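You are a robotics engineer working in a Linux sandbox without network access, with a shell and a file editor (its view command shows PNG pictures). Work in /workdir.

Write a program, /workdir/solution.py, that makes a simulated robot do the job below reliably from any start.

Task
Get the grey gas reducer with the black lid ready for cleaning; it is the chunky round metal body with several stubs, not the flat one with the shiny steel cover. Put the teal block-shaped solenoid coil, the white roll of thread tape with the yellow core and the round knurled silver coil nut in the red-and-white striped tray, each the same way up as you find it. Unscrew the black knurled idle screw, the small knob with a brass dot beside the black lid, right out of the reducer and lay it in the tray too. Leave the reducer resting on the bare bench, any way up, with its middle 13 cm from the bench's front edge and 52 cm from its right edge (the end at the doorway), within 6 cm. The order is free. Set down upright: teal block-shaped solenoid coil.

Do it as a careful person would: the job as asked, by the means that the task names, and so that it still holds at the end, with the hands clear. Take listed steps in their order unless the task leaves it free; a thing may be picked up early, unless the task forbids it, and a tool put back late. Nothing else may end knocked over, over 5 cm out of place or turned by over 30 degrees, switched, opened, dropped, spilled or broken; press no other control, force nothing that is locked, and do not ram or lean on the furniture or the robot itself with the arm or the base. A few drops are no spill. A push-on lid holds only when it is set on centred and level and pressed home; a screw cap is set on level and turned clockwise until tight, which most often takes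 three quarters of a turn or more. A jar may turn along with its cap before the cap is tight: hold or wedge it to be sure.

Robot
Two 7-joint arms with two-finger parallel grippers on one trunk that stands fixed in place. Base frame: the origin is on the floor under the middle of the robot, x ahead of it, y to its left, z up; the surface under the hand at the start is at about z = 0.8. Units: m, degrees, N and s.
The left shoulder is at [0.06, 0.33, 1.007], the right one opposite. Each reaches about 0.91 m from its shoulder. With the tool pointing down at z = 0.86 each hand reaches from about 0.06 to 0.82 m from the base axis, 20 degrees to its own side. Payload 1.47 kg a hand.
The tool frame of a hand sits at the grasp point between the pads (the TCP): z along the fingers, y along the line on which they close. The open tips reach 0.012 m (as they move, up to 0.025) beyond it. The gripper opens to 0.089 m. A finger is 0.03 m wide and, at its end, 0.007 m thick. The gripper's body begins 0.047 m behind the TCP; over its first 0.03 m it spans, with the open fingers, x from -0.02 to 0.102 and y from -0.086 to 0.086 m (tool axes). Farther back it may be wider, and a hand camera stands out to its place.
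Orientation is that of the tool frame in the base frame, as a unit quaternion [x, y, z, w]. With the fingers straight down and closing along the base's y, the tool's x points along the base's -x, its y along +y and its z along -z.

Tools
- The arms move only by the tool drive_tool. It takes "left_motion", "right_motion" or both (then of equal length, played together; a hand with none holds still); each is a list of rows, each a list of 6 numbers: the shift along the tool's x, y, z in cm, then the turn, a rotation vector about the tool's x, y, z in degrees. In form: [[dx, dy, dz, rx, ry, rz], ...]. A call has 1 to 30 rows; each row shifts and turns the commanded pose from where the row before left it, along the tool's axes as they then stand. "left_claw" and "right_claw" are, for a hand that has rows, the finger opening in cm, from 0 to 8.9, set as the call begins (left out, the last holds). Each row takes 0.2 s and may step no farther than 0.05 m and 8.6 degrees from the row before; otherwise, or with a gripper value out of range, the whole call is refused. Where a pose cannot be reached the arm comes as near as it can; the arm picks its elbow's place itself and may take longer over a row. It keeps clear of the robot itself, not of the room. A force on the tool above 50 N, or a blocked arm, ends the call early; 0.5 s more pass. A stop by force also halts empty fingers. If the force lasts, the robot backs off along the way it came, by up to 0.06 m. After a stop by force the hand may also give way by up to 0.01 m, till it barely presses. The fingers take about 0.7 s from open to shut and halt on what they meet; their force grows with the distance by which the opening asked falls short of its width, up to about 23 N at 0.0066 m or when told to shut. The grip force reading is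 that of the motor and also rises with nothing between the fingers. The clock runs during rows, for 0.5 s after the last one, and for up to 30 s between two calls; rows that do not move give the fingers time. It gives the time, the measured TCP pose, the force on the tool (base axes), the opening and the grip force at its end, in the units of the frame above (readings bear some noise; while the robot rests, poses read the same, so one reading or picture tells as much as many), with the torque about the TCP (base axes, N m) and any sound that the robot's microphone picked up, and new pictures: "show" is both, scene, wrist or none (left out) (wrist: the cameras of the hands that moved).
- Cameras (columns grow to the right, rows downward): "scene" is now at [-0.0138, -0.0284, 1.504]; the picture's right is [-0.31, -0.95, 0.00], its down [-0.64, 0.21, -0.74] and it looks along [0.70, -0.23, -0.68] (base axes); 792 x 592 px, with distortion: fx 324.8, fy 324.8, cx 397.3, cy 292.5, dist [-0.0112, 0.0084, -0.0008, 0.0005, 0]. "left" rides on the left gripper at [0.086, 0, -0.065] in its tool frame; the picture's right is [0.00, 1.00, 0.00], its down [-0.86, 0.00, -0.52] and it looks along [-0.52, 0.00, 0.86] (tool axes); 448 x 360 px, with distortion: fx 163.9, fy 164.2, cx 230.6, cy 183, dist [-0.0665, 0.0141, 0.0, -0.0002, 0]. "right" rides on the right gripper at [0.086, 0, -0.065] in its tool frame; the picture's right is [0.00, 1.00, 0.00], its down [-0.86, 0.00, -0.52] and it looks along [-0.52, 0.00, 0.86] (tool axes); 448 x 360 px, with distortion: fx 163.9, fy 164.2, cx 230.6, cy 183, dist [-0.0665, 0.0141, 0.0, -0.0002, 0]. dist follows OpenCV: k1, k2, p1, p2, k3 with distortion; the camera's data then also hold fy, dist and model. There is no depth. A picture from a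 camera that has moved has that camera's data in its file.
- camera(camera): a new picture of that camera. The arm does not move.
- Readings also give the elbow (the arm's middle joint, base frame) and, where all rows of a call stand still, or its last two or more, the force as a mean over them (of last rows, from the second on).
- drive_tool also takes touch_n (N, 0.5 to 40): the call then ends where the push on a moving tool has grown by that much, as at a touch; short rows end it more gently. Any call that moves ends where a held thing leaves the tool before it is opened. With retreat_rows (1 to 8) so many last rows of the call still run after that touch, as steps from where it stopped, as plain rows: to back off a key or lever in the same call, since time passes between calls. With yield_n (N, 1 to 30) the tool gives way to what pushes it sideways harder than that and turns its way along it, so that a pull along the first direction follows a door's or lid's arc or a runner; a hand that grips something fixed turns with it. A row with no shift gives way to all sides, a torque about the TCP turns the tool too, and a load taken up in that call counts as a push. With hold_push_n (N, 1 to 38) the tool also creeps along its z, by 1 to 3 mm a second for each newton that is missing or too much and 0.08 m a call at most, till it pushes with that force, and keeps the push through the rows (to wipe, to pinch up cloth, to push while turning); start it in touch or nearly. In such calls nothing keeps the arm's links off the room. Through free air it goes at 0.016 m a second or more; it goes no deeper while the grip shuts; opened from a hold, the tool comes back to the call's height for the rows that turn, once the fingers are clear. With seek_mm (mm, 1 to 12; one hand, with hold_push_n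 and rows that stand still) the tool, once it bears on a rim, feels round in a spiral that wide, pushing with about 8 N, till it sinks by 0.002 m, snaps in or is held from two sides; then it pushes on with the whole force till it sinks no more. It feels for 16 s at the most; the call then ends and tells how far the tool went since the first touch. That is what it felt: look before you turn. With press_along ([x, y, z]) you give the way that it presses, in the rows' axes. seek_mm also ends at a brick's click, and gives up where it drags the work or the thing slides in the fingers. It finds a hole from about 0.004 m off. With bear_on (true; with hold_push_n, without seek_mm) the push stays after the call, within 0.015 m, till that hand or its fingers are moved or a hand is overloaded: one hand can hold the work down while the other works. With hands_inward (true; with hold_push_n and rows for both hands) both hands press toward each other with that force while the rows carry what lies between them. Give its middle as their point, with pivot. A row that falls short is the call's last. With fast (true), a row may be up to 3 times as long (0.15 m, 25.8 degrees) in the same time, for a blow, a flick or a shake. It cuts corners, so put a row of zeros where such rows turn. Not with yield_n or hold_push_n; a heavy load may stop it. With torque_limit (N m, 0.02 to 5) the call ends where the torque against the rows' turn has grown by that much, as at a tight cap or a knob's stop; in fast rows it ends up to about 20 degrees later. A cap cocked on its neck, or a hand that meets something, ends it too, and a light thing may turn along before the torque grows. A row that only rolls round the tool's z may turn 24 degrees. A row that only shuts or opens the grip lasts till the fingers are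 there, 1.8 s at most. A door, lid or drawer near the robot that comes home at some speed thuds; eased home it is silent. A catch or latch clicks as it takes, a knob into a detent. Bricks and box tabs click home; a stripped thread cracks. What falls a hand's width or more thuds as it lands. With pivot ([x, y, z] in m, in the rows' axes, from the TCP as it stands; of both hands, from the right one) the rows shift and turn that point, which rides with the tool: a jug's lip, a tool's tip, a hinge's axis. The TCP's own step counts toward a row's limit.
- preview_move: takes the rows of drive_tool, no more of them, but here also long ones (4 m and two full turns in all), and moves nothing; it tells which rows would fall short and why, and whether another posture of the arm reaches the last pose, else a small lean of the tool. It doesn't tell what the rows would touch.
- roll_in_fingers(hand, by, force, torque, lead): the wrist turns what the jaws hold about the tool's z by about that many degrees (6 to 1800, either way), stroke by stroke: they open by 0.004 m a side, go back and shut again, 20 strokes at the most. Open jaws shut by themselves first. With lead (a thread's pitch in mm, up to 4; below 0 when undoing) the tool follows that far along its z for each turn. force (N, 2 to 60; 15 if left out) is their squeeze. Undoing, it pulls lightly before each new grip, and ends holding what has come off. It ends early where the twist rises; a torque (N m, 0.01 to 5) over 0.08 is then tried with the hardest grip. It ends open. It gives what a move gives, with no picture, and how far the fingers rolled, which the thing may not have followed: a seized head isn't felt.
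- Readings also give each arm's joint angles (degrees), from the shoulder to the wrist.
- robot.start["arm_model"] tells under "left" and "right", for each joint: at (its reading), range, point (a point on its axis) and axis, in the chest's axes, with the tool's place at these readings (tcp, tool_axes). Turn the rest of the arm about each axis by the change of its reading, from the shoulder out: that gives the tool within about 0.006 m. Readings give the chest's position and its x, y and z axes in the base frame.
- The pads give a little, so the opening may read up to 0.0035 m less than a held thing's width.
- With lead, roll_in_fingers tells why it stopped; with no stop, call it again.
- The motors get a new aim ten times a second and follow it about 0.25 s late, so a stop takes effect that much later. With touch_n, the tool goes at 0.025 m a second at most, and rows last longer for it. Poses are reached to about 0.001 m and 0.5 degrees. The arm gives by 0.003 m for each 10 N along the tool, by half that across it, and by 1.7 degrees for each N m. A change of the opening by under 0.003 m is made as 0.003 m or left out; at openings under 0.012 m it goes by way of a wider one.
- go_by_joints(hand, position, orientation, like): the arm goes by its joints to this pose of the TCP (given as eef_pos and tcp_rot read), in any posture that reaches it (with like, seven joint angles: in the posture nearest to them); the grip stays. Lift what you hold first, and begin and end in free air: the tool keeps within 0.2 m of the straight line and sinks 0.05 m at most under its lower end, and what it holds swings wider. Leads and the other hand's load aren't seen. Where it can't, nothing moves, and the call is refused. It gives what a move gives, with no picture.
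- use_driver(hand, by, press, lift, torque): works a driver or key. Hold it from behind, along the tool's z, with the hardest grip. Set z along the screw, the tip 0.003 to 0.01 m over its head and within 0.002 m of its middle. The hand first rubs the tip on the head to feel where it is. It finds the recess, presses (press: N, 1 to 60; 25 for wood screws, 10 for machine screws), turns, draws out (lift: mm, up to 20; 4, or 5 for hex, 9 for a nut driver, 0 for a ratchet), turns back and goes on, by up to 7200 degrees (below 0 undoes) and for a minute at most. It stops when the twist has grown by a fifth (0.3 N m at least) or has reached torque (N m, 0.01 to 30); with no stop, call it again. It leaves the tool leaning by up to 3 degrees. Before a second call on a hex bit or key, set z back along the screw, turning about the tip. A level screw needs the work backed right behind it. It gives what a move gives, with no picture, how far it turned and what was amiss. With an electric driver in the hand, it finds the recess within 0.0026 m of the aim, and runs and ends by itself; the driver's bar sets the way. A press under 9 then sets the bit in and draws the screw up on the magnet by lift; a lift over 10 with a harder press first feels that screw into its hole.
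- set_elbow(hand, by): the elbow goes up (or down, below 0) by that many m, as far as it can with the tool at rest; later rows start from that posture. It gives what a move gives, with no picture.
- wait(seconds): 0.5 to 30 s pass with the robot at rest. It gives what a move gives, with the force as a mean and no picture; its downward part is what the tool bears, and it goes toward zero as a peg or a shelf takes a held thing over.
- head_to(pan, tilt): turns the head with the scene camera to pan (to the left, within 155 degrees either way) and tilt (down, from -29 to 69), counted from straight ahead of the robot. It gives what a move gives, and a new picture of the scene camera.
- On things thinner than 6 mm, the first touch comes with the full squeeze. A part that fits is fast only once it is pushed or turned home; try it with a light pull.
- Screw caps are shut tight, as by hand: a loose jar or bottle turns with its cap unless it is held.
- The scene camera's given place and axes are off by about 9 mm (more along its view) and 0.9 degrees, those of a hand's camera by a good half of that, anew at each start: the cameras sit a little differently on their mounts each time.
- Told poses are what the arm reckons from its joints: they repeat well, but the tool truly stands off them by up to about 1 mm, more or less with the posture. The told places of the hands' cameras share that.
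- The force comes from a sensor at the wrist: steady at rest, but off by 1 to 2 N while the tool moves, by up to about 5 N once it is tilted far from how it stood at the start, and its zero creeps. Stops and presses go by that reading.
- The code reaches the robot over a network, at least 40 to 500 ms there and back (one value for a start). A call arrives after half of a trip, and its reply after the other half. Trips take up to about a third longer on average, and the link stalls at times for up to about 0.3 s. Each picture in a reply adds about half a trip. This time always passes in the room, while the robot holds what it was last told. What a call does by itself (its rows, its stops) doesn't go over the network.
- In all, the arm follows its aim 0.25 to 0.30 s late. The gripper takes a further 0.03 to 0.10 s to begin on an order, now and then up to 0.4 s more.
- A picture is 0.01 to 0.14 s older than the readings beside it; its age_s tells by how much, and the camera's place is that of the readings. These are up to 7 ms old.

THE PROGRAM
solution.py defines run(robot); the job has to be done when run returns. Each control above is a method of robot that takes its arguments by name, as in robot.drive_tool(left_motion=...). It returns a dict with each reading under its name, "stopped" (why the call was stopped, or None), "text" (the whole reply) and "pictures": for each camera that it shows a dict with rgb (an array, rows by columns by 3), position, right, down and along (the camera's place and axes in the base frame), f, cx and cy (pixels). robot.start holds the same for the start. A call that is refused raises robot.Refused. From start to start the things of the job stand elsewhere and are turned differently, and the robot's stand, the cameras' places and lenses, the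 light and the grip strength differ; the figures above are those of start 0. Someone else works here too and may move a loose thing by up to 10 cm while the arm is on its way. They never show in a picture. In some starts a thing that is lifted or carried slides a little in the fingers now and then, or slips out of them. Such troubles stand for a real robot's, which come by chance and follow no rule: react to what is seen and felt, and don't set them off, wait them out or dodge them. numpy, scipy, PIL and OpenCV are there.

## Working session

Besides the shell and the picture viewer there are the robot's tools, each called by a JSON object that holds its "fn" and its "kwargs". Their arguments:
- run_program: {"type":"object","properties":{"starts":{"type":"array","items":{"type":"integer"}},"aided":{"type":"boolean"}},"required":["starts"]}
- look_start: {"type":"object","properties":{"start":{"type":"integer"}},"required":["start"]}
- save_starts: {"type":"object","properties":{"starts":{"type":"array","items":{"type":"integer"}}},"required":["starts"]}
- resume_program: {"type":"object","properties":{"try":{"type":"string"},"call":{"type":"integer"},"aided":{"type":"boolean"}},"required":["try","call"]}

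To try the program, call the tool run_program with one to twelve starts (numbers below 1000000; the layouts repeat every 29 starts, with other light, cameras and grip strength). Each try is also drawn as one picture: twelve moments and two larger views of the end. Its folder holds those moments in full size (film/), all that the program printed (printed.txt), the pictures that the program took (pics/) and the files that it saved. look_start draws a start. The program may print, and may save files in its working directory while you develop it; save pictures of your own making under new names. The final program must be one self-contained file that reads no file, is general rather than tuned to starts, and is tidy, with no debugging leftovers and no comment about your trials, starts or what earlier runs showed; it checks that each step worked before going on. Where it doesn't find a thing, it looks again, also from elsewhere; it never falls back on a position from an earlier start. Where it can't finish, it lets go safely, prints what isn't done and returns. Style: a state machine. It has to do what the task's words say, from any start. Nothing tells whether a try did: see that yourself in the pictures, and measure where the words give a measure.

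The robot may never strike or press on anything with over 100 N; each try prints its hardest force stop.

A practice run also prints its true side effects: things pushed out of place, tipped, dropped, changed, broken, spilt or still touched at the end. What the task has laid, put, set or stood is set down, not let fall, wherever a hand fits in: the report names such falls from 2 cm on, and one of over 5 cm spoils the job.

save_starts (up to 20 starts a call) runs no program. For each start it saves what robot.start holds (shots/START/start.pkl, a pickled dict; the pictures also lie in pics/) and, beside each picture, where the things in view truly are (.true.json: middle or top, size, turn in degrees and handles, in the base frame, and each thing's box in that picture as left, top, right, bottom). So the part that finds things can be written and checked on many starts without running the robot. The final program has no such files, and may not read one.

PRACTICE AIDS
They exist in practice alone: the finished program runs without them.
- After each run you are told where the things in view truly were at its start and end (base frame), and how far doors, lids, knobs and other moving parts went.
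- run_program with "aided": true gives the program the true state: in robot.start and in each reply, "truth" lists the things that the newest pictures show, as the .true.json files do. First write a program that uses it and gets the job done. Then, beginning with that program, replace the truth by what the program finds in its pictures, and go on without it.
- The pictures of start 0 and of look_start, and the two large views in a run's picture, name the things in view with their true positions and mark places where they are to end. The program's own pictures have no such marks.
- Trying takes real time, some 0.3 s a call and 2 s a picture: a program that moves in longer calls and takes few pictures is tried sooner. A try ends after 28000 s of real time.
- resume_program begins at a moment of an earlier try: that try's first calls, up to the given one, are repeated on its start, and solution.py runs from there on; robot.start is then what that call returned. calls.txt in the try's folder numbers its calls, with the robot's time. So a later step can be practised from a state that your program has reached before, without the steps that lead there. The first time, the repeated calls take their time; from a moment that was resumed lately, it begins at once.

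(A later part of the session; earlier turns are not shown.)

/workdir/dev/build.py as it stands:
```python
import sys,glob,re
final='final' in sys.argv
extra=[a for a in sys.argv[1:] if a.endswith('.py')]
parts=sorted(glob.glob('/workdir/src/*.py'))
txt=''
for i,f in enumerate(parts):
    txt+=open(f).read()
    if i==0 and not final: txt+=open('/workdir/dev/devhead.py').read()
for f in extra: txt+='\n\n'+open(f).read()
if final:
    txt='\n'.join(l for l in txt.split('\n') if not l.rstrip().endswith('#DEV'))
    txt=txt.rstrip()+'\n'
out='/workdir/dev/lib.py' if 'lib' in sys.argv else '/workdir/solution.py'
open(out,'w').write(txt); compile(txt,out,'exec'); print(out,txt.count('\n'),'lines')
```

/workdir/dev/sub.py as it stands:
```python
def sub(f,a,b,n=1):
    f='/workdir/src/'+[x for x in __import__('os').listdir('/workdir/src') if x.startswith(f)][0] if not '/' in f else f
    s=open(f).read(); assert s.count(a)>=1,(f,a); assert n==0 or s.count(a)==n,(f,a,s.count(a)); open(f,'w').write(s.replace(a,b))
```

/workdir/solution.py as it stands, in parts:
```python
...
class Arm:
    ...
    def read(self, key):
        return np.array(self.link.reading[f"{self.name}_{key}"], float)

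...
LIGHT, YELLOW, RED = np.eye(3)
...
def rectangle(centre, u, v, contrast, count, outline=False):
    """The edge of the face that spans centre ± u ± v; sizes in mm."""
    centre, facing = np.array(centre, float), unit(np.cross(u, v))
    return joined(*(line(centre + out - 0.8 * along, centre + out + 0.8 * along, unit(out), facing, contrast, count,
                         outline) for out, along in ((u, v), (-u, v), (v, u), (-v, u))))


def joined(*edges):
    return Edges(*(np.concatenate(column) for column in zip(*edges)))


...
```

```bash
cd /workdir && sed -n 1060,1520p solution.py
```

```text
class State(Enum):
    SURVEY = auto()
    CHOOSE = auto()
    SEARCH = auto()
    APPROACH_PART = auto()
    PICK_PART = auto()
    APPROACH_SCREW = auto()
    UNSCREW = auto()
    GRIP_REDUCER = auto()
    CARRY = auto()
    SET_DOWN = auto()
    RECOVER = auto()
    INSPECT = auto()
    FINISH = auto()
    DONE = auto()


TASKS = {"tape": "the thread tape is not in the tray, the right way up",
         "coil": "the solenoid coil does not stand upright in the tray",
         "nut": "the coil nut is not in the tray, the right way up",
         "screw": "the idle screw does not lie in the tray",
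         "reducer": "the reducer does not rest at its place on the bare bench"}
MOST_TRIES, MOST_SETBACKS, MOST_STROKES = 8, 25, 90
# The right camera's round over the bench, mirrored for the left: what it looks at, from where, the hand's heading.
SURVEY = [((0.42, -0.15), (0.34, -0.16, 1.20), 170), ((0.58, -0.02), (0.42, -0.08, 1.12), 150),
          ((0.60, 0.00), (0.50, 0.08, 1.12), 100), ((0.55, -0.02), (0.58, 0.06, 1.13), 50),
          ((0.52, -0.05), (0.66, -0.04, 1.14), 0), ((0.56, -0.02), (0.62, -0.17, 1.12), -45),
          ((0.58, -0.02), (0.52, -0.21, 1.10), -85), ((0.62, 0.0), (0.60, -0.08, 1.15), 10)]
WORK_AREA = np.array([0.25, -0.45]), np.array([0.92, 0.42])


class Job:
    def __init__(self, robot):
        self.link = Link(robot)
        self.right, self.left = Arm(self.link, "right"), Arm(self.link, "left")
        self.arm = self.right
        self.corner = None  # of the bench
        self.known = {}  # where each thing was last known to be
        self.doubtful = set()  # the things that may no longer be there
        self.snags = []  # where the fingers met something unknown
        self.task = self.grasp = self.hold = self.release = None
        self.strokes, self.screw_is_out, self.inspected = 0, False, False
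        self.tries, self.postponed, self.searches, self.counts = Counter(), Counter(), Counter(), Counter()

    def run(self):
        state = State.SURVEY
        while state is not State.DONE:
            try:
                state = getattr(self, state.name.lower())()
            except Setback as setback:
                self.counts["setbacks"] += 1
                over = state is State.FINISH or self.counts["setbacks"] > MOST_SETBACKS + 3
                state = State.DONE if over else State.RECOVER
        for task in self.pending():
            print(f"Not done: {TASKS[task]}.")

    # what is known

    @property
    def goal(self):
        return compose(self.corner, Pose(GOAL_FROM_CORNER, np.eye(3)))

    def sure(self):
        return {name: pose for name, pose in self.known.items() if name not in self.doubtful}

    def obstacles(self, *without):
        surroundings = [] if self.corner is None else [placed(SURROUNDINGS, self.corner)]
        return Obstacles({name: pose for name, pose in self.known.items() if name not in without},
                         surroundings + self.snags)

    def is_done(self, name):
        sure = self.sure()
        if name not in sure or "tray" not in sure or self.corner is None:
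            return False
        pose = sure[name]
        if name == "reducer":
            return np.linalg.norm((pose.p - self.goal.p)[:2]) < 0.045 and foot_of(name, pose) < BENCH_Z + 0.008
        return is_upright(pose) and in_tray(pose, sure["tray"]) and foot_of(name, pose) < BENCH_Z + 0.011

    def pending(self):
        return [task for task in TASKS if not self.is_done(task)]

    def note(self, name, pose):
        """Records a sighting, or that the thing was not seen; returns whether it was."""
        if pose is None:
            self.doubtful.add(name)
            return False
        if name == "tray" and name in self.known and gap(pose, self.known[name])[0] > 0.006:
            for part in [part for part in PARTS if part in self.known and in_tray(self.known[part], self.known[name])]:
                self.known[part] = compose(pose, relative(self.known[part], self.known[name]))
        self.known[name] = pose
        self.doubtful.discard(name)
        self.searches[name] = 0
        return True

    def see(self, name, *views, strictness=1.0):
        return self.note(name, track(name, self.known[name], views, self.sure(), strictness))

    # looking

    def use(self, arm):
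        if arm is not self.arm:
            self.arm.park(self.obstacles())
            self.arm = arm
        return arm

    def travel(self, goal, opening=None):
        self.arm.travel(goal, self.obstacles(), opening, self.hold.load if self.hold else None)

    def look(self):
        return self.arm.look(self.hold.load if self.hold else None)

    def overview(self):
        """Pictures of the whole work area, each time from slightly other places; the first calibrate the camera."""
        arm, views = self.arm, []
        mirror = np.array([1, -arm.side, 1])
        offset = 0.03 * level(100 * self.counts["overviews", arm]) if self.counts["overviews", arm] else 0.0
        self.counts["overviews", arm] += 1
        if arm.pose.p[2] < 1.05:
            self.travel(arm.ready, WIDE_OPEN)
        for target, eye, heading in SURVEY:
            pose = looking_at(mirror * (*target, MAT_Z), mirror * eye + offset, -arm.side * heading)
            if arm.posture(pose) is not None:
                arm.jump(pose)
                views.append(self.look())
        if arm.camera_error is None:
            arm.camera_error = mounting_error(views)
            for view in views:
                view.correct(arm.camera_error)
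        return views

    def look_round(self, point, attempt=0):
        """Pictures of a place on the bench from several sides."""
        bearing = azimuth_of(point - self.arm.shoulder)
        sides = bearing - self.arm.side * (np.array([-120, -40, 40, 120]) + (0, 25, -15)[attempt % 3])
        return self.look_from(np.append(point[:2], MAT_Z + 0.01), [(side, 0.13, 0.16, side) for side in sides])

    def look_at_reducer(self, attempt=0):
        """Pictures of the reducer from the side of its stubs."""
        reducer = self.known["reducer"]
        yaw, wider = azimuth_of(reducer.R[:, 0]), 1 + 0.15 * attempt
        return self.look_from(reducer.p, [(yaw + side, wider * reach, wider * height, yaw + heading)
                                          for side, reach, height, heading
                                          in ((10, 0.17, 0.20, -25), (85, 0.12, 0.24, -5), (55, 0.17, 0.17, -5))])

    def look_from(self, point, viewpoints):
        """Pictures from those viewpoints (side, distance, height, heading) that the hand can get to, or near to."""
        arm, views, obstacles = self.arm, [], self.obstacles()
        shape = np.vstack([hand_shape(WIDE_OPEN)] + ([as_spheres(self.hold.load)] if self.hold else []))
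        for side, distance, height, heading in viewpoints:
            inward = unit((arm.shoulder - point) * [1, 1, 0])
            eyes = (point + distance * level(side) + (height + higher) * Z + nearer * inward
                    for nearer, higher in itertools.product((0.0, 0.05, 0.1, 0.16), (0.0, 0.04, 0.09)))
            poses = (looking_at(point, eye, heading) for eye in eyes)
            pose = next((pose for pose in poses if obstacles.clearance(shape, [pose]) > 0.03
                         and arm.posture(pose) is not None), None)
            try:
                if pose is not None:
                    self.travel(pose, WIDE_OPEN)
                    views.append(self.look())
            except NoWay:
                continue
        if len(views) < 2:
            raise Setback("too few viewpoints could be reached")
        return views

    # the states

    def survey(self):
        """Finds the bench's corner and all things that are not surely known."""
        self.counts["surveys"] += 1
        if self.counts["surveys"] == 1:
            self.left.jump(self.left.rest)
        self.use(self.right)
        views = self.overview()
        for name in LOOKS:
            if name not in self.sure() and (name != "screw" or self.screw_is_out):
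                self.note(name, search(name, views, *WORK_AREA, self.sure()))
        if self.corner is None and "tray" in self.known:
            self.corner = find_corner(views, (0.15, -0.8), self.known["tray"].p[:2] - 0.07)
        return State.CHOOSE

    def choose(self):
        """Picks the next task, and first has whatever it needs looked for."""
        if self.counts["setbacks"] > MOST_SETBACKS:
            return State.FINISH
        if self.corner is None:
            return State.SURVEY if self.counts["surveys"] < 4 else State.FINISH
        if any(self.searches[name] < 2 + self.postponed[name] for name in self.doubtful):
            return State.SEARCH
        if self.hold:
            return State.CARRY
        if "tray" in self.doubtful:
            self.postponed["tray"] += 1
            return State.CHOOSE if self.postponed["tray"] < 4 else State.FINISH
        open_tasks = [task for task in self.pending() if self.tries[task] < MOST_TRIES]
        if "screw" in open_tasks and "reducer" in open_tasks and not self.screw_is_out:
            open_tasks.remove("reducer")  # at its new place the knob is hard to reach
        if not open_tasks:
            return State.FINISH if self.inspected else State.INSPECT
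        self.task = min(open_tasks, key=lambda task: self.postponed[task] + self.tries[task] // 4)
        self.tries[self.task] += 1
        self.inspected = False
        in_reducer = self.task == "screw" and not self.screw_is_out
        if ("reducer" if in_reducer else self.task) in self.doubtful:
            return self.postpone()
        if in_reducer:
            return State.APPROACH_SCREW
        return State.GRIP_REDUCER if self.task == "reducer" else State.APPROACH_PART

    def postpone(self):
        self.postponed[self.task] += 1
        self.snags = []
        return State.CHOOSE

    def search(self):
        """Looks for a doubtful thing round its last place, and every third time over the whole bench."""
        name = min((name for name in LOOKS if name in self.doubtful), key=lambda name: self.searches[name]
                   - self.postponed[name])
        attempt = self.searches[name]
        self.searches[name] += 1
        if name not in self.known or attempt % 3 == 2:
            views, area = self.overview(), WORK_AREA
        else:
            point = self.known[name].p
            if name == "reducer":
                self.use(self.arm if self.hold else self.right)
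                views = self.look_at_reducer(1 + attempt % 3)
            else:
                views = self.look_round(point, attempt)
            area = point[:2] - 0.2, point[:2] + 0.2
        self.note(name, search(name, views, *area, self.sure()))
        return State.CHOOSE

    def targets(self, name, obstacles, on_bench, lying=None):
        if name == "reducer":
            return reducer_places(self.goal, obstacles)
        if on_bench:
            return spare_places(name, lying, self.corner, obstacles)
        return tray_places(name, self.known["tray"], obstacles)

    def choose_grasp(self, name):
        """A grasp for taking a part to the tray, else for standing it up on the bench, else for merely moving it."""
        pose, obstacles = self.known[name], self.obstacles(name)
        for on_bench, loose in ((False, False), (True, False), (True, True)):
            targets = self.targets(name, obstacles, on_bench, pose.R if loose else None)
            grasp = plan_grasp(name, pose, loose, (self.right, self.left), targets, obstacles)
            if grasp:
                return grasp
        return None

    def approach_part(self):
        self.grasp = self.choose_grasp(self.task)
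        if self.grasp is None:
            return self.postpone()
        arm, tool, _, opening, _ = self.grasp
        if self.use(arm).camera_error is None:
            self.overview()
        self.travel(backed(tool, HOVER), opening)
        return State.PICK_PART if self.follow_part() else State.CHOOSE

    def follow_part(self):
        """Moves the grasp along with a fresh sighting of the part; returns whether it is still good."""
        before = self.known[self.task]
        if not self.see(self.task, self.look(), strictness=0.7):
            return False
        after, tool = self.known[self.task], self.grasp.pose
        turn = 0 if self.task in ROUND_PARTS else rotation_vector(after.R @ before.R.T)[2]
        self.grasp = self.grasp._replace(pose=Pose(after.p + rz(turn) @ (tool.p - before.p), rz(turn) @ tool.R))
        return np.linalg.norm(after.p - before.p) < 0.01 and abs(turn) < 15

    def pick_part(self):
        arm, name, part = self.arm, self.task, PARTS[self.task]
        arm.go(backed(self.grasp.pose, min(part.height, WIDE_BAND) + 0.012), step=0.02)
        if not self.follow_part():
            arm.go(backed(self.grasp.pose, HOVER), step=0.02)
            return State.CHOOSE
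        _, tool, width, opening, loose = self.grasp
        arm.go(backed(tool, min(part.height, WIDE_BAND) + 0.006), step=0.02)
        self.doubtful.add(name)
        if arm.feel(tool):
            if gap(arm.pose, tool)[0] > 0.35 * part.height:
                tips = np.outer((-1, 1), (opening / 2 + 0.004) * Y) + fingertip(opening) * Z
                self.snags.append(placed(tips, arm.pose))
                raise Setback(f"the fingers met something on their way down to the {name}")
            arm.go(backed(arm.pose, 0.002))
        found = arm.grip(part.width - 0.010)
        if not (part.width if loose else width) - 0.005 < found < width + 0.005:
            raise Setback(f"the fingers did not close on the {name}")
        return self.take(hold_of(name, self.known[name], arm.pose, found, loose))

    def take(self, hold):
        self.hold, self.snags = hold, []
        self.known.pop(hold.name, None)
        self.doubtful.discard(hold.name)
        return State.CARRY

    def let_go(self):
        """Opens the fingers and takes them away from the thing, which is to be looked at before it counts."""
        arm, hold = self.arm, self.hold
        self.hold = None
        self.known[hold.name] = compose(arm.pose, inverted(hold.tool))
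        self.doubtful.add(hold.name)
        if hold.name == "reducer":
            arm.grip(WIDE_OPEN)
            arm.go(backed(arm.pose, 0.10), step=0.015)
        else:
            arm.grip(hold.width + RELEASE_PLAY)
            arm.go(shifted(arm.pose, HOVER * Z), step=0.015)

    def approach_screw(self):
        arm = self.use(self.right)
        views = self.look_at_reducer()
        if not self.see("reducer", *views):
            return State.CHOOSE
        grip = knob_grip(self.known["reducer"])
        self.travel(backed(grip, 0.06), PARTS["screw"].width + KNOB_PLAY)
        arm.go(backed(grip, 0.03))
        raised = min(self.strokes * STROKE_LEAD, THREAD_LENGTH)
        knob = compose(self.known["reducer"], Pose(KNOB_TOP + (raised - KNOB_HALF) * Z, np.eye(3)))
        if self.tries["screw"] % 2 and not shows(KNOB, knob, self.look(), 0.003):  # every other try goes by touch
            self.doubtful.add("reducer")
            raise Setback("the knob is not where it should be")
        if arm.feel(grip) and gap(arm.pose, grip)[0] > 0.003:
            self.doubtful.add("reducer")
            raise Setback("the fingers met something on their way to the screw")
        return State.UNSCREW

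    def unscrew(self):
        """Turns the knob a sixth of a turn at a time; near the end of its thread, tries whether it comes away."""
        arm, width, rest = self.arm, PARTS["screw"].width, None
        for stroke in range(MOST_STROKES):
            stopped = arm.rows([STILL] * 2 + [[0, 0, 0, 0, 0, -20]] * 3, width - 0.009)
            if stopped or abs(arm.opening - width) > 0.004:
                if stroke == 0 and self.strokes > 0 and arm.opening < width:
                    self.screw_is_out = True
                    self.note("screw", standing("screw", np.eye(3), at_height(arm.pose, MAT_Z).p))
                    self.doubtful.add("screw")
                raise Setback("the fingers did not close on the knob")
            self.strokes += 1
            if rest is not None and self.strokes * STROKE_LEAD > THREAD_LENGTH - 0.0007 and self.comes_away(rest):
                self.screw_is_out = True
                self.take(drawn_screw(arm.opening))
                arm.go(backed(arm.pose, 0.025), step=0.005)
                return State.CARRY
            arm.grip(width + KNOB_PLAY)
            rest = arm.force
            if arm.rows([[0, 0, 0, 0, 0, 20]] * 3):
                raise Setback("the fingers caught on the reducer")
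        raise Setback("the screw does not come out")

    def comes_away(self, rest):
        """Pulls a little further each time; if something holds against it, eases the hand back."""
        arm, pulled = self.arm, 0.0
        for pull in (0.15, 0.15, 0.2, 0.4):
            arm.rows([[0, 0, -pull, 0, 0, 0]] + [STILL] * 4)
            pulled += pull
            if (arm.force - rest) @ arm.pose.R[:, 2] > 1.5:
                arm.rows([[0, 0, pulled, 0, 0, 0]])
                return False
        return arm.opening > PARTS["screw"].width - 0.004

    def grip_reducer(self):
        arm = self.use(self.right)
        views = self.look_at_reducer()
        if not self.see("reducer", *views):
            return State.CHOOSE
        self.travel(backed(drum_grip(self.known["reducer"]), 0.10), WIDE_OPEN)
        views.append(self.look())
        if not (self.see("reducer", views[-1]) and self.see("reducer", *views)):
            return State.CHOOSE
        grip = drum_grip(self.known["reducer"])
        arm.go(backed(grip, 0.075), step=0.02)
        self.doubtful.add("reducer")
        arm.feel(grip, 4.0)
        if gap(arm.pose, grip)[0] > 0.005:
            raise Setback("the fingers did not get round the reducer")
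        width = arm.grip(DRUM_WIDTH - 0.009)
        if abs(width - DRUM_WIDTH) > 0.007:
            raise Setback("the fingers did not close on the reducer")
        return self.take(hold_of("reducer", self.known["reducer"], arm.pose, width))

    def carry(self):
        """Takes the held thing low over the bench to above its place."""
        arm, hold, obstacles = self.arm, self.hold, self.obstacles()
        for_tray = hold.name in PARTS and hold.lying is None and "tray" not in self.doubtful
        for on_bench in (False, True) if for_tray else (True,):
            targets = self.targets(hold.name, obstacles, on_bench, hold.lying)
            plan = plan_carry(arm, arm.pose, arm.joints, hold, targets, obstacles)
            if plan:
                break
        else:
            raise NoWay(f"no way was found to carry the {hold.name}")
        self.release, way = plan
        arm.arrive(way)
        if arm.opening < hold.width - 0.006:
            raise Setback(f"the {hold.name} has slipped out")
        if on_bench or self.counts["tray missed"] > 5 or shows(TRAY, self.known["tray"], self.look(), 0.004):
            return State.SET_DOWN
        self.counts["tray missed"] += 1
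        self.doubtful.add("tray")
        return State.CHOOSE

    def set_down(self):
        """Lowers the held thing until it touches, lets go and looks whether it rests there."""
        arm, name, above = self.arm, self.hold.name, self.arm.pose
        target = compose(self.release, inverted(self.hold.tool))
        touched = arm.feel(shifted(self.release, -0.007 * Z), {"reducer": 9.0, "screw": 1.5}.get(name, 2.5))
        early = touched and arm.pose.p[2] > self.release.p[2] + 0.014
        if early and name != "reducer" and not self.counts["blocked", name]:
            self.counts["blocked", name] += 1
            arm.go(above, step=0.01)
            self.doubtful |= {"tray"} | {part for part in PARTS if self.is_done(part)}
            return State.CHOOSE
        self.let_go()
        self.known[name] = target
        self.see(name, self.look())
        return State.CHOOSE

    def recover(self):
        """Gets the hand into free air after a setback. What it still holds is set down where it is."""
        arm, hold = self.arm, self.hold
        if hold:
            if arm.opening > hold.width - 0.006 and not self.link.has_dropped:
                arm.feel(shifted(arm.pose, (BENCH_Z - 0.005 - placed(hold.load, arm.pose)[:, 2].min()) * Z),
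                         9.0 if hold.name == "reducer" else 2.5)
            self.let_go()
        elif arm.pose.p[2] < 1.0:
            arm.grip(arm.opening + 0.012)
            arm.play(between(arm.pose, backed(arm.pose, 0.09), 0.02, 7.0))
        return State.CHOOSE

    def inspect(self):
        """Looks afresh at all that has been done."""
        self.inspected = True
        self.counts["inspections"] += 1
        if self.counts["inspections"] < 4:
            self.use(self.right)
            if self.is_done("reducer"):
                self.see("reducer", *self.look_at_reducer())
            views = self.look_round(self.known["tray"].p)
            for name in ["tray"] + [part for part in PARTS if self.is_done(part)]:
                self.see(name, *views)
        return State.CHOOSE

    def finish(self):
        if self.hold:
            self.recover()
        self.arm.park(self.obstacles())
        return State.DONE


def run(robot):
    Job(robot).run()
```

```bash
cd /workdir && awk 'length>120{print FILENAME":"FNR": "length": "$0}' src/*.py; python3 -m pyflakes solution.py 2>&1 | head; python3 -m pycodestyle --max-line-length=120 solution.py 2>&1 | head -20; cat > dev/unused.py <<'E'
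import ast,re,collections
src=open('/workdir/solution.py').read()
t=ast.parse(src)
defs=set()
for n in ast.walk(t):
    if isinstance(n,(ast.FunctionDef,ast.ClassDef)): defs.add(n.name)
    if isinstance(n,ast.Name) and isinstance(n.ctx,ast.Store): defs.add(n.id)
    if isinstance(n,ast.Attribute) and isinstance(n.ctx,ast.Store): defs.add(n.attr)
    if isinstance(n,ast.alias): defs.add(n.asname or n.name)
loads=collections.Counter()
for n in ast.walk(t):
    if isinstance(n,ast.Name) and isinstance(n.ctx,ast.Load): loads[n.id]+=1
    if isinstance(n,ast.Attribute) and isinstance(n.ctx,ast.Load): loads[n.attr]+=1
print('never loaded:',sorted(d for d in defs if not loads[d]))
# unused args/locals
for f in ast.walk(t):
    if isinstance(f,ast.FunctionDef):
        st={a.arg for a in f.args.args}|{n.id for n in ast.walk(f) if isinstance(n,ast.Name) and isinstance(n.ctx,ast.Store)}
        ld={n.id for n in ast.walk(f) if isinstance(n,ast.Name) and isinstance(n.ctx,ast.Load)}
        u=st-ld-{'_','self'}
        if u: print(f.name,u)
E
python3 dev/unused.py; grep -n 'DEV' src/*.py | head -40
```

```text
src/10_arm.py:183: 271:         log('   go', self.name, poses[-1].p.round(3), 'err %.1f mm %.1f deg' % (distance * 1000, angle), self.joints.round().astype(int), stopped or (self.link.reading['text'][:300] if distance > 0.006 else '')) if stopped or distance > 0.002 or angle > 1 else None  #DEV
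src/10_arm.py:248: 172:         log('   jump', self.joints.round(), joints.round(), gap(self.pose, goal)) if abs(self.joints - joints).max() > 25 or gap(self.pose, goal)[0] > 0.003 else None  #DEV
src/20_view.py:98: 132:     log('   calib', (abs(misses(x)) < 0.7).sum(), len(misses(x)), (x * scale * [1000, 1000, 1000, 57.3, 57.3, 57.3]).round(2))  #DEV
src/35_looks.py:48: 121:     edges = joined(rectangle((0, 0, 0), 7.5 * X, 9.3 * Y, knob, 5), rectangle(18.3 * X, 6.3 * X, 3.3 * Y, 4 * YELLOW, 7))
src/35_looks.py:96: 150:         notes.append((-0.008 < foot_of(name, pose) - BENCH_Z < 0.03 and solids.clearance(np.zeros((1, 4)), [pose]) > 0.009, score, shown, pose))  #DEV
src/35_looks.py:152: 133:     log('   corner', corners[np.argmax(scores)].round(3), round(azimuth_of(inward), 1), round(score, 2), scores.max().round(2))  #DEV
src/40_plan.py:102: 122:     """Poses with a margin round a thing on the level of ground, within limits of it and near wanted; each with a cost."""
src/50_job.py:257: 233:                 log('   plan', grasp.arm.name, grasp.pose.p.round(3), 'heading', round(heading_of(grasp.pose.R)), 'lean', round(180 - tilt_of(grasp.pose.R)), 'w %.3f open %.3f' % grasp[2:4], 'bench' * on_bench, 'loose' * loose)  #DEV
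src/50_job.py:346: 238:             if stroke % 8 == 0: log('   stroke', stroke, arm.opening, ((arm.pose.p - grip.p) @ grip.R * 1000).round(1), gap(arm.pose, grip)[1].round(1), versus('reducer', self.known['reducer']), TRUTH.get('screw', {}).get('centre'))  #DEV
src/50_job.py:371: 149:             log('   pull', self.strokes, pulled, ((arm.force - rest) @ arm.pose.R).round(1), arm.opening, TRUTH.get('reducer', {}).get('tilt'))  #DEV
src/50_job.py:390: 127:         log('   short', (gap(arm.pose, grip)[0] * 1000).round(1), gap(arm.pose, grip)[1].round(1), arm.force, arm.joints)  #DEV
src/50_job.py:411: 250:         log('   carry', 'bench' * on_bench, 'foot %.3f' % placed(hold.load, way[-1])[:, 2].min(), 'heading', round(heading_of(self.release.R)), 'slot', (relative(compose(self.release, inverted(hold.tool)), self.known['tray']).p * 1000).round())  #DEV
python3.13: No module named pyflakes
python3.13: No module named pycodestyle
never loaded: ['_', '__init__', 'approach_part', 'approach_screw', 'carry', 'choose', 'finish', 'grip_reducer', 'inspect', 'pick_part', 'set_down', 'survey', 'unscrew']
src/10_arm.py:45:        dev_reply(self.reading)  #DEV
src/10_arm.py:183:        log('   go', self.name, poses[-1].p.round(3), 'err %.1f mm %.1f deg' % (distance * 1000, angle), self.joints.round().astype(int), stopped or (self.link.reading['text'][:300] if distance > 0.006 else '')) if stopped or distance > 0.002 or angle > 1 else None  #DEV
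src/10_arm.py:248:        log('   jump', self.joints.round(), joints.round(), gap(self.pose, goal)) if abs(self.joints - joints).max() > 25 or gap(self.pose, goal)[0] > 0.003 else None  #DEV
src/10_arm.py:259:        log('   unwind', self.joints.round())  #DEV
src/10_arm.py:263:            log('   unwind by rising')  #DEV
src/20_view.py:98:    log('   calib', (abs(misses(x)) < 0.7).sum(), len(misses(x)), (x * scale * [1000, 1000, 1000, 57.3, 57.3, 57.3]).round(2))  #DEV
src/35_looks.py:89:    notes = []  #DEV
src/35_looks.py:96:        notes.append((-0.008 < foot_of(name, pose) - BENCH_Z < 0.03 and solids.clearance(np.zeros((1, 4)), [pose]) > 0.009, score, shown, pose))  #DEV
src/35_looks.py:100:    dev_seen(name, best, notes, len(views))  #DEV
src/35_looks.py:130:    log('   shows', agreement(edges, [pose], [view], spread).round(2))  #DEV
src/35_looks.py:152:    log('   corner', corners[np.argmax(scores)].round(3), round(azimuth_of(inward), 1), round(score, 2), scores.max().round(2))  #DEV
src/50_job.py:52:            log(state.name, self.task or '')  #DEV
src/50_job.py:56:                log('SETBACK', setback)  #DEV
src/50_job.py:168:                log('   no way to viewpoint', side)  #DEV
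src/50_job.py:219:        log('   POSTPONE', self.task)  #DEV
src/50_job.py:257:                log('   plan', grasp.arm.name, grasp.pose.p.round(3), 'heading', round(heading_of(grasp.pose.R)), 'lean', round(180 - tilt_of(grasp.pose.R)), 'w %.3f open %.3f' % grasp[2:4], 'bench' * on_bench, 'loose' * loose)  #DEV
src/50_job.py:291:            log('   early', (gap(arm.pose, tool)[0] * 1000).round(1), arm.force)  #DEV
src/50_job.py:298:        log('   width', found, arm.force)  #DEV
src/50_job.py:343:        grip = arm.pose  #DEV
src/50_job.py:346:            if stroke % 8 == 0: log('   stroke', stroke, arm.opening, ((arm.pose.p - grip.p) @ grip.R * 1000).round(1), gap(arm.pose, grip)[1].round(1), versus('reducer', self.known['reducer']), TRUTH.get('screw', {}).get('centre'))  #DEV
src/50_job.py:371:            log('   pull', self.strokes, pulled, ((arm.force - rest) @ arm.pose.R).round(1), arm.opening, TRUTH.get('reducer', {}).get('tilt'))  #DEV
src/50_job.py:390:        log('   short', (gap(arm.pose, grip)[0] * 1000).round(1), gap(arm.pose, grip)[1].round(1), arm.force, arm.joints)  #DEV
src/50_job.py:394:        log('   width', width, arm.force)  #DEV
src/50_job.py:411:        log('   carry', 'bench' * on_bench, 'foot %.3f' % placed(hold.load, way[-1])[:, 2].min(), 'heading', round(heading_of(self.release.R)), 'slot', (relative(compose(self.release, inverted(hold.tool)), self.known['tray']).p * 1000).round())  #DEV
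src/50_job.py:412:        dev_carry(self, way)  #DEV
src/50_job.py:427:        log('   down', touched, ((arm.pose.p - self.release.p) * 1000).round(1), arm.force, arm.opening)  #DEV
src/50_job.py:442:        log('   recover', arm.pose.p, arm.opening, arm.force, self.link.reading['stopped'])  #DEV
src/50_job.py:474:    robot = Spy(robot)  #DEV
```

```bash
cd /workdir && cp -r src old/src_027 && python3 - <<'E'
import sys
sys.path.insert(0,'dev')
from sub import sub
sub('35','''    edges = joined(rectangle((0, 0, 0), 7.5 * X, 9.3 * Y, knob, 5), rectangle(18.3 * X, 6.3 * X, 3.3 * Y, 4 * YELLOW, 7))
''','''    edges = joined(rectangle((0, 0, 0), 7.5 * X, 9.3 * Y, knob, 5),
                   rectangle(18.3 * X, 6.3 * X, 3.3 * Y, 4 * YELLOW, 7))
''')
sub('40','''"""Poses with a margin round a thing on the level of ground, within limits of it and near wanted; each with a cost."""''',
'''"""Free poses for a thing on the level of ground, within limits of it and near wanted; each with a cost."""''')
E
python3 - <<'E'
import re
p='/workdir/dev/build.py'
s=open(p).read()
s=s.replace("    txt=txt.rstrip()+'\\n'\n","    txt=re.sub(r'\\n+(# -{20})',r'\\n\\n\\n\\1',txt)\n    txt=txt.rstrip()+'\\n'\n")
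open(p,'w').write(s)
E
python3 dev/build.py final && grep -n -B3 -A2 '^# ---' solution.py | head -80; awk 'length>120' solution.py; grep -n 'log(\|dev_\|TRUTH\|open(' solution.py
```

```text
/workdir/solution.py 1514 lines
27-    """No move was found that gets a hand to its aim; nothing has moved."""
28-
29-
30:# ---------------------------------------------------------------- geometry
31-
32-def unit(v):
--
135-            for t in np.arange(1, count + 1) / count]
136-
137-
138:# ---------------------------------------------------------------- the things
139-
140-# A thing's frame has its origin in its middle; the screw's lies in its knob and the tray's in its foot. The x axis
--
237-        return float((np.minimum(self.tree.query(centres, distance_upper_bound=0.1)[0], 0.1) - spheres[:, 3]).min())
238-
239-
240:# ---------------------------------------------------------------- the arms
241-
242-CAMERA_PLACE = np.array([0.086, 0.0, -0.065])
--
505-            self.travel(self.rest, obstacles)
506-
507-
508:# ---------------------------------------------------------------- pictures
509-
510-def hand_outline(opening):
--
606-    return x * scale
607-
608-
609:# ---------------------------------------------------------------- matching edges
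610-
611-# A thing is known by its edges. Each sample of an edge has a point, the direction out of its face, the face's normal,
--
717-    return [np.array([xs[i], ys[j], height]) for i, j in peaks]
718-
719-
720:# ---------------------------------------------------------------- finding the things
721-
722-# A look of a thing: its edges; a mark on it, and the flat blob as which the mark shows from above; how roughly
--
866-    return Pose(corners[np.argmax(scores)], end.R) if scores.max() > 0.5 else None
867-
868-
869:# ---------------------------------------------------------------- planning
870-
871-Grasp = namedtuple("Grasp", "arm pose width opening loose")  # loose: good only for moving the part as it lies
--
1056-    return None
1057-
1058-
1059:# ---------------------------------------------------------------- the job
1060-
1061-class State(Enum):
534:        self.tones = np.log(np.dstack([(red + green + blue) / 3, (red + green) / (2 * blue), red / green]))
```

{"fn": "run_program", "kwargs": {"starts": [100,101,102,103,104,105,106,107,108,109], "aided": false}}

```text
start 100: the program ran to its end; ended at 747 s after 421 calls; force stops 0; side effects: none; picture: runs/028_start100/film.png
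truly, at the start (base frame, m): teal solenoid coil middle [0.645, -0.052, 0.825], turned -125.0 degrees; striped card tray top [0.46, -0.12, 0.802], turned -90.0 degrees; thread tape spool middle [0.625, 0.119, 0.813], turned -147.0 degrees; knurled coil nut middle [0.705, -0.11, 0.811], turned -90.0 degrees; black-lidded gas reducer middle [0.783, 0.032, 0.857], turned 168.0 degrees; bench front strip top [0.46, 0.23, 0.8], turned -90.0 degrees; striped card tray middle [0.46, -0.12, 0.81], turned -90.0 degrees; black knurled idle screw middle [0.707, 0.019, 0.912], turned 168.0 degrees; hex key middle [0.625, -0.181, 0.807], turned -88.0 degrees
truly, at the end (base frame, m): teal solenoid coil middle [0.464, -0.166, 0.824], turned -180.0 degrees; striped card tray top [0.46, -0.12, 0.802], turned -90.0 degrees; thread tape spool middle [0.462, -0.118, 0.812], turned -13.0 degrees; knurled coil nut middle [0.448, -0.061, 0.81], turned -90.0 degrees; black-lidded gas reducer middle [0.722, 0.026, 0.857], turned 136.0 degrees; bench front strip top [0.46, 0.23, 0.8], turned -90.0 degrees; cotton waste wad middle [0.672, 0.708, 0.82]
truly, parts that move: pliers jaw turns from 0 (shut) to 32 (open) degrees: 0 at the start, 0 to 0 on the way, 0 at the end
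Not done: the reducer does not rest at its place on the bare bench.

start 101: the program ran to its end; ended at 960 s after 405 calls; force stops 0; side effects: none; picture: runs/028_start101/film.png
truly, at the start (base frame, m): teal solenoid coil middle [0.595, -0.052, 0.825], turned -125.0 degrees; striped card tray top [0.41, -0.12, 0.802], turned -90.0 degrees; thread tape spool middle [0.581, 0.056, 0.813], turned -87.0 degrees; knurled coil nut middle [0.655, -0.11, 0.811], turned -90.0 degrees; black-lidded gas reducer middle [0.733, 0.032, 0.857], turned 168.0 degrees; bench front strip top [0.41, 0.23, 0.8], turned -90.0 degrees; striped card tray middle [0.41, -0.12, 0.81], turned -90.0 degrees; hex key middle [0.575, -0.181, 0.807], turned -88.0 degrees; black knurled idle screw middle [0.657, 0.019, 0.912], turned 168.0 degrees; green screwdriver middle [0.612, -0.266, 0.817], turned -107.0 degrees
truly, at the end (base frame, m): teal solenoid coil middle [0.412, -0.164, 0.824], turned 179.0 degrees; striped card tray top [0.41, -0.12, 0.802], turned -90.0 degrees; thread tape spool middle [0.414, -0.117, 0.812], turned -86.0 degrees; knurled coil nut middle [0.398, -0.065, 0.81], turned -90.0 degrees; black-lidded gas reducer middle [0.411, 0.121, 0.852], turned -177.0 degrees; bench front strip top [0.41, 0.23, 0.8], turned -90.0 degrees; cotton waste wad middle [0.622, 0.708, 0.82]
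truly, parts that move: pliers jaw turns from 0 (shut) to 32 (open) degrees: 0 at the start, 0 to 0 on the way, 0 at the end

start 102: the program ran to its end; ended at 695 s after 361 calls; force stops 0; side effects: none; picture: runs/028_start102/film.png
truly, at the start (base frame, m): teal solenoid coil middle [0.645, -0.052, 0.825], turned -125.0 degrees; striped card tray top [0.46, -0.12, 0.802], turned -90.0 degrees; thread tape spool middle [0.63, 0.095, 0.813], turned -179.0 degrees; knurled coil nut middle [0.705, -0.11, 0.811], turned -90.0 degrees; black-lidded gas reducer middle [0.783, 0.032, 0.857], turned 168.0 degrees; bench front strip top [0.46, 0.23, 0.8], turned -90.0 degrees; striped card tray middle [0.46, -0.12, 0.81], turned -90.0 degrees; hex key middle [0.625, -0.181, 0.807], turned -88.0 degrees; black knurled idle screw middle [0.707, 0.019, 0.912], turned 168.0 degrees; green screwdriver middle [0.662, -0.266, 0.817], turned -107.0 degrees
truly, at the end (base frame, m): teal solenoid coil middle [0.462, -0.165, 0.824], turned 180.0 degrees; striped card tray top [0.46, -0.12, 0.802], turned -90.0 degrees; thread tape spool middle [0.462, -0.118, 0.812], turned 169.0 degrees; knurled coil nut middle [0.448, -0.062, 0.81], turned -91.0 degrees; black-lidded gas reducer middle [0.464, 0.122, 0.852], turned -177.0 degrees; bench front strip top [0.46, 0.23, 0.8], turned -90.0 degrees; cotton waste wad middle [0.672, 0.708, 0.82]
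truly, parts that move: pliers jaw turns from 0 (shut) to 32 (open) degrees: 0 at the start, 0 to 0 on the way, 0 at the end

start 103: the program ran to its end; ended at 680 s after 356 calls; force stops 0; side effects: none; picture: runs/028_start103/film.png
truly, at the start (base frame, m): teal solenoid coil middle [0.595, -0.052, 0.825], turned -125.0 degrees; striped card tray top [0.41, -0.12, 0.802], turned -90.0 degrees; thread tape spool middle [0.572, 0.047, 0.813], turned 176.0 degrees; knurled coil nut middle [0.655, -0.11, 0.811], turned -90.0 degrees; black-lidded gas reducer middle [0.733, 0.032, 0.857], turned 168.0 degrees; bench front strip top [0.41, 0.23, 0.8], turned -90.0 degrees; striped card tray middle [0.41, -0.12, 0.81], turned -90.0 degrees; hex key middle [0.575, -0.181, 0.807], turned -88.0 degrees; black knurled idle screw middle [0.657, 0.019, 0.912], turned 168.0 degrees; green screwdriver middle [0.612, -0.266, 0.817], turned -107.0 degrees
truly, at the end (base frame, m): teal solenoid coil middle [0.412, -0.166, 0.824], turned -180.0 degrees; striped card tray top [0.41, -0.12, 0.802], turned -90.0 degrees; thread tape spool middle [0.411, -0.119, 0.812], turned 176.0 degrees; knurled coil nut middle [0.397, -0.067, 0.81], turned -14.0 degrees; black-lidded gas reducer middle [0.411, 0.119, 0.852], turned -177.0 degrees; bench front strip top [0.41, 0.23, 0.8], turned -90.0 degrees; cotton waste wad middle [0.622, 0.708, 0.82]
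truly, parts that move: pliers jaw turns from 0 (shut) to 32 (open) degrees: 0 at the start, 0 to 0 on the way, 0 at the end

start 104: the program ran to its end; ended at 728 s after 357 calls; force stops 0; side effects: none; picture: runs/028_start104/film.png
truly, at the start (base frame, m): teal solenoid coil middle [0.595, -0.002, 0.825], turned -125.0 degrees; striped card tray top [0.41, -0.07, 0.802], turned -90.0 degrees; thread tape spool middle [0.572, 0.121, 0.813], turned 12.0 degrees; knurled coil nut middle [0.655, -0.06, 0.811], turned -90.0 degrees; black-lidded gas reducer middle [0.733, 0.083, 0.857], turned 168.0 degrees; bench front strip top [0.41, 0.28, 0.8], turned -90.0 degrees; striped card tray middle [0.41, -0.07, 0.81], turned -90.0 degrees; hex key middle [0.575, -0.131, 0.807], turned -88.0 degrees; black knurled idle screw middle [0.657, 0.07, 0.912], turned 168.0 degrees; green screwdriver middle [0.612, -0.216, 0.817], turned -107.0 degrees; 19 mm spanner middle [0.705, -0.187, 0.809], turned -87.0 degrees
truly, at the end (base frame, m): teal solenoid coil middle [0.413, -0.12, 0.824], turned 180.0 degrees; striped card tray top [0.41, -0.07, 0.802], turned -90.0 degrees; thread tape spool middle [0.411, -0.073, 0.812], turned 16.0 degrees; knurled coil nut middle [0.399, -0.013, 0.81], turned -89.0 degrees; black-lidded gas reducer middle [0.412, 0.174, 0.852], turned -178.0 degrees; bench front strip top [0.41, 0.28, 0.8], turned -90.0 degrees; cotton waste wad middle [0.622, 0.758, 0.82]; floral cloth middle [0.718, 0.428, 0.804], its own corners [[0.534, 0.634, 0.801], [0.549, 0.22, 0.801], [0.893, 0.22, 0.801], [0.877, 0.644, 0.801]], 84% lying open
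truly, parts that move: pliers jaw turns from 0 (shut) to 32 (open) degrees: 0 at the start, 0 to 0 on the way, 0 at the end

start 105: the program ran to its end; ended at 598 s after 320 calls; force stops 0; side effects: none; picture: runs/028_start105/film.png
truly, at the start (base frame, m): teal solenoid coil middle [0.545, -0.052, 0.825], turned -125.0 degrees; striped card tray top [0.36, -0.12, 0.802], turned -90.0 degrees; thread tape spool middle [0.529, 0.044, 0.813], turned -4.0 degrees; knurled coil nut middle [0.605, -0.11, 0.811], turned -90.0 degrees; black-lidded gas reducer middle [0.683, 0.032, 0.857], turned 168.0 degrees; bench front strip top [0.36, 0.23, 0.8], turned -90.0 degrees; striped card tray middle [0.36, -0.12, 0.81], turned -90.0 degrees; hex key middle [0.525, -0.181, 0.807], turned -88.0 degrees; black knurled idle screw middle [0.607, 0.019, 0.912], turned 168.0 degrees; green screwdriver middle [0.562, -0.266, 0.817], turned -107.0 degrees; 19 mm spanner middle [0.655, -0.238, 0.809], turned -87.0 degrees
truly, at the end (base frame, m): teal solenoid coil middle [0.364, -0.164, 0.824], turned -180.0 degrees; striped card tray top [0.36, -0.12, 0.802], turned -90.0 degrees; thread tape spool middle [0.362, -0.121, 0.812], turned -3.0 degrees; knurled coil nut middle [0.35, -0.062, 0.81], turned -90.0 degrees; black-lidded gas reducer middle [0.354, 0.12, 0.852], turned -175.0 degrees; bench front strip top [0.36, 0.23, 0.8], turned -90.0 degrees; cotton waste wad middle [0.572, 0.708, 0.82]; floral cloth middle [0.668, 0.378, 0.804], its own corners [[0.484, 0.584, 0.801], [0.499, 0.17, 0.801], [0.843, 0.17, 0.801], [0.827, 0.594, 0.801]], 84% lying open; probe rod middle [0.734, 0.725, 0.806], slid to -0.0 (shut -0.085, open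 0.0)
truly, parts that move: probe rod slides from -85 (shut) to 0 (open) mm: -0 at the start, -0 to -0 on the way, -0 at the end; pliers jaw turns from 0 (shut) to 32 (open) degrees: 0 at the start, 0 to 0 on the way, 0 at the end

start 106: the program ran to its end; ended at 627 s after 317 calls; force stops 0; side effects: none; picture: runs/028_start106/film.png
truly, at the start (base frame, m): teal solenoid coil middle [0.595, -0.052, 0.825], turned -125.0 degrees; striped card tray top [0.41, -0.12, 0.802], turned -90.0 degrees; thread tape spool middle [0.569, 0.07, 0.813], turned -73.0 degrees; knurled coil nut middle [0.655, -0.11, 0.811], turned -90.0 degrees; black-lidded gas reducer middle [0.733, 0.032, 0.857], turned 168.0 degrees; bench front strip top [0.41, 0.23, 0.8], turned -90.0 degrees; striped card tray middle [0.41, -0.12, 0.81], turned -90.0 degrees; black knurled idle screw middle [0.657, 0.019, 0.912], turned 168.0 degrees; hex key middle [0.575, -0.181, 0.807], turned -88.0 degrees
truly, at the end (base frame, m): teal solenoid coil middle [0.413, -0.166, 0.824], turned 180.0 degrees; striped card tray top [0.41, -0.12, 0.802], turned -90.0 degrees; thread tape spool middle [0.411, -0.118, 0.812], turned -72.0 degrees; knurled coil nut middle [0.397, -0.061, 0.81], turned -89.0 degrees; black-lidded gas reducer middle [0.408, 0.121, 0.852], turned -177.0 degrees; bench front strip top [0.41, 0.23, 0.8], turned -90.0 degrees; cotton waste wad middle [0.622, 0.708, 0.82]
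truly, parts that move: pliers jaw turns from 0 (shut) to 32 (open) degrees: 0 at the start, 0 to 0 on the way, 0 at the end

start 107: the program ran to its end; ended at 773 s after 391 calls; force stops 0; side effects: none; picture: runs/028_start107/film.png
truly, at the start (base frame, m): teal solenoid coil middle [0.595, -0.002, 0.825], turned -125.0 degrees; striped card tray top [0.41, -0.07, 0.802], turned -90.0 degrees; thread tape spool middle [0.579, 0.087, 0.813], turned 108.0 degrees; knurled coil nut middle [0.655, -0.06, 0.811], turned -90.0 degrees; black-lidded gas reducer middle [0.733, 0.082, 0.857], turned 168.0 degrees; bench front strip top [0.41, 0.28, 0.8], turned -90.0 degrees; striped card tray middle [0.41, -0.07, 0.81], turned -90.0 degrees; hex key middle [0.575, -0.131, 0.807], turned -88.0 degrees; green screwdriver middle [0.612, -0.216, 0.817], turned -107.0 degrees; black knurled idle screw middle [0.657, 0.069, 0.912], turned 168.0 degrees
truly, at the end (base frame, m): teal solenoid coil middle [0.413, -0.115, 0.824], turned -180.0 degrees; striped card tray top [0.41, -0.07, 0.802], turned -90.0 degrees; thread tape spool middle [0.412, -0.068, 0.812], turned 121.0 degrees; knurled coil nut middle [0.399, -0.012, 0.81], turned -90.0 degrees; black-lidded gas reducer middle [0.609, 0.092, 0.857], turned 145.0 degrees; bench front strip top [0.41, 0.28, 0.8], turned -90.0 degrees; cotton waste wad middle [0.622, 0.758, 0.82]; floral cloth middle [0.718, 0.428, 0.804], its own corners [[0.534, 0.634, 0.801], [0.549, 0.22, 0.801], [0.893, 0.22, 0.801], [0.877, 0.644, 0.801]], 84% lying open
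truly, parts that move: pliers jaw turns from 0 (shut) to 32 (open) degrees: 0 at the start, 0 to 0 on the way, 0 at the end
Not done: the reducer does not rest at its place on the bare bench.

start 108: the program ran to its end; ended at 701 s after 342 calls; force stops 0; side effects: none; picture: runs/028_start108/film.png
truly, at the start (base frame, m): teal solenoid coil middle [0.545, -0.052, 0.825], turned -125.0 degrees; striped card tray top [0.36, -0.12, 0.802], turned -90.0 degrees; thread tape spool middle [0.521, 0.037, 0.813], turned 155.0 degrees; knurled coil nut middle [0.605, -0.11, 0.811], turned -90.0 degrees; black-lidded gas reducer middle [0.683, 0.032, 0.857], turned 168.0 degrees; bench front strip top [0.36, 0.23, 0.8], turned -90.0 degrees; striped card tray middle [0.36, -0.12, 0.81], turned -90.0 degrees; hex key middle [0.525, -0.181, 0.807], turned -88.0 degrees; black knurled idle screw middle [0.607, 0.019, 0.912], turned 168.0 degrees; green screwdriver middle [0.562, -0.266, 0.817], turned -107.0 degrees; 19 mm spanner middle [0.655, -0.238, 0.809], turned -87.0 degrees
truly, at the end (base frame, m): teal solenoid coil middle [0.363, -0.165, 0.824], turned 179.0 degrees; striped card tray top [0.36, -0.12, 0.802], turned -90.0 degrees; thread tape spool middle [0.364, -0.118, 0.812], turned 167.0 degrees; knurled coil nut middle [0.35, -0.063, 0.81], turned -90.0 degrees; black-lidded gas reducer middle [0.362, 0.12, 0.852], turned -177.0 degrees; bench front strip top [0.36, 0.23, 0.8], turned -90.0 degrees; cotton waste wad middle [0.572, 0.708, 0.82]; floral cloth middle [0.668, 0.378, 0.804], its own corners [[0.484, 0.584, 0.801], [0.499, 0.17, 0.801], [0.843, 0.17, 0.801], [0.827, 0.594, 0.801]], 84% lying open; probe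 rod middle [0.734, 0.725, 0.806], slid to -0.0 (shut -0.085, open 0.0)
truly, parts that move: probe rod slides from -85 (shut) to 0 (open) mm: -0 at the start, -0 to -0 on the way, -0 at the end; pliers jaw turns from 0 (shut) to 32 (open) degrees: 0 at the start, 0 to 0 on the way, 0 at the end

start 109: the program ran to its end; ended at 613 s after 340 calls; force stops 0; side effects: none; picture: runs/028_start109/film.png
truly, at the start (base frame, m): teal solenoid coil middle [0.595, -0.102, 0.825], turned -125.0 degrees; striped card tray top [0.41, -0.17, 0.802], turned -90.0 degrees; thread tape spool middle [0.575, -0.031, 0.813], turned 177.0 degrees; knurled coil nut middle [0.655, -0.16, 0.811], turned -90.0 degrees; black-lidded gas reducer middle [0.733, -0.018, 0.857], turned 168.0 degrees; bench front strip top [0.41, 0.18, 0.8], turned -90.0 degrees; striped card tray middle [0.41, -0.17, 0.81], turned -90.0 degrees; hex key middle [0.575, -0.231, 0.807], turned -88.0 degrees; black knurled idle screw middle [0.657, -0.031, 0.912], turned 168.0 degrees; green screwdriver middle [0.612, -0.316, 0.817], turned -107.0 degrees; 19 mm spanner middle [0.705, -0.288, 0.809], turned -87.0 degrees
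truly, at the end (base frame, m): teal solenoid coil middle [0.412, -0.216, 0.824], turned 179.0 degrees; striped card tray top [0.41, -0.17, 0.802], turned -90.0 degrees; thread tape spool middle [0.411, -0.169, 0.812], turned -165.0 degrees; knurled coil nut middle [0.396, -0.112, 0.81], turned -91.0 degrees; black-lidded gas reducer middle [0.409, 0.074, 0.852], turned -178.0 degrees; bench front strip top [0.41, 0.18, 0.8], turned -90.0 degrees; cotton waste wad middle [0.622, 0.658, 0.82]
truly, parts that move: pliers jaw turns from 0 (shut) to 32 (open) degrees: 0 at the start, 0 to 0 on the way, 0 at the end
```

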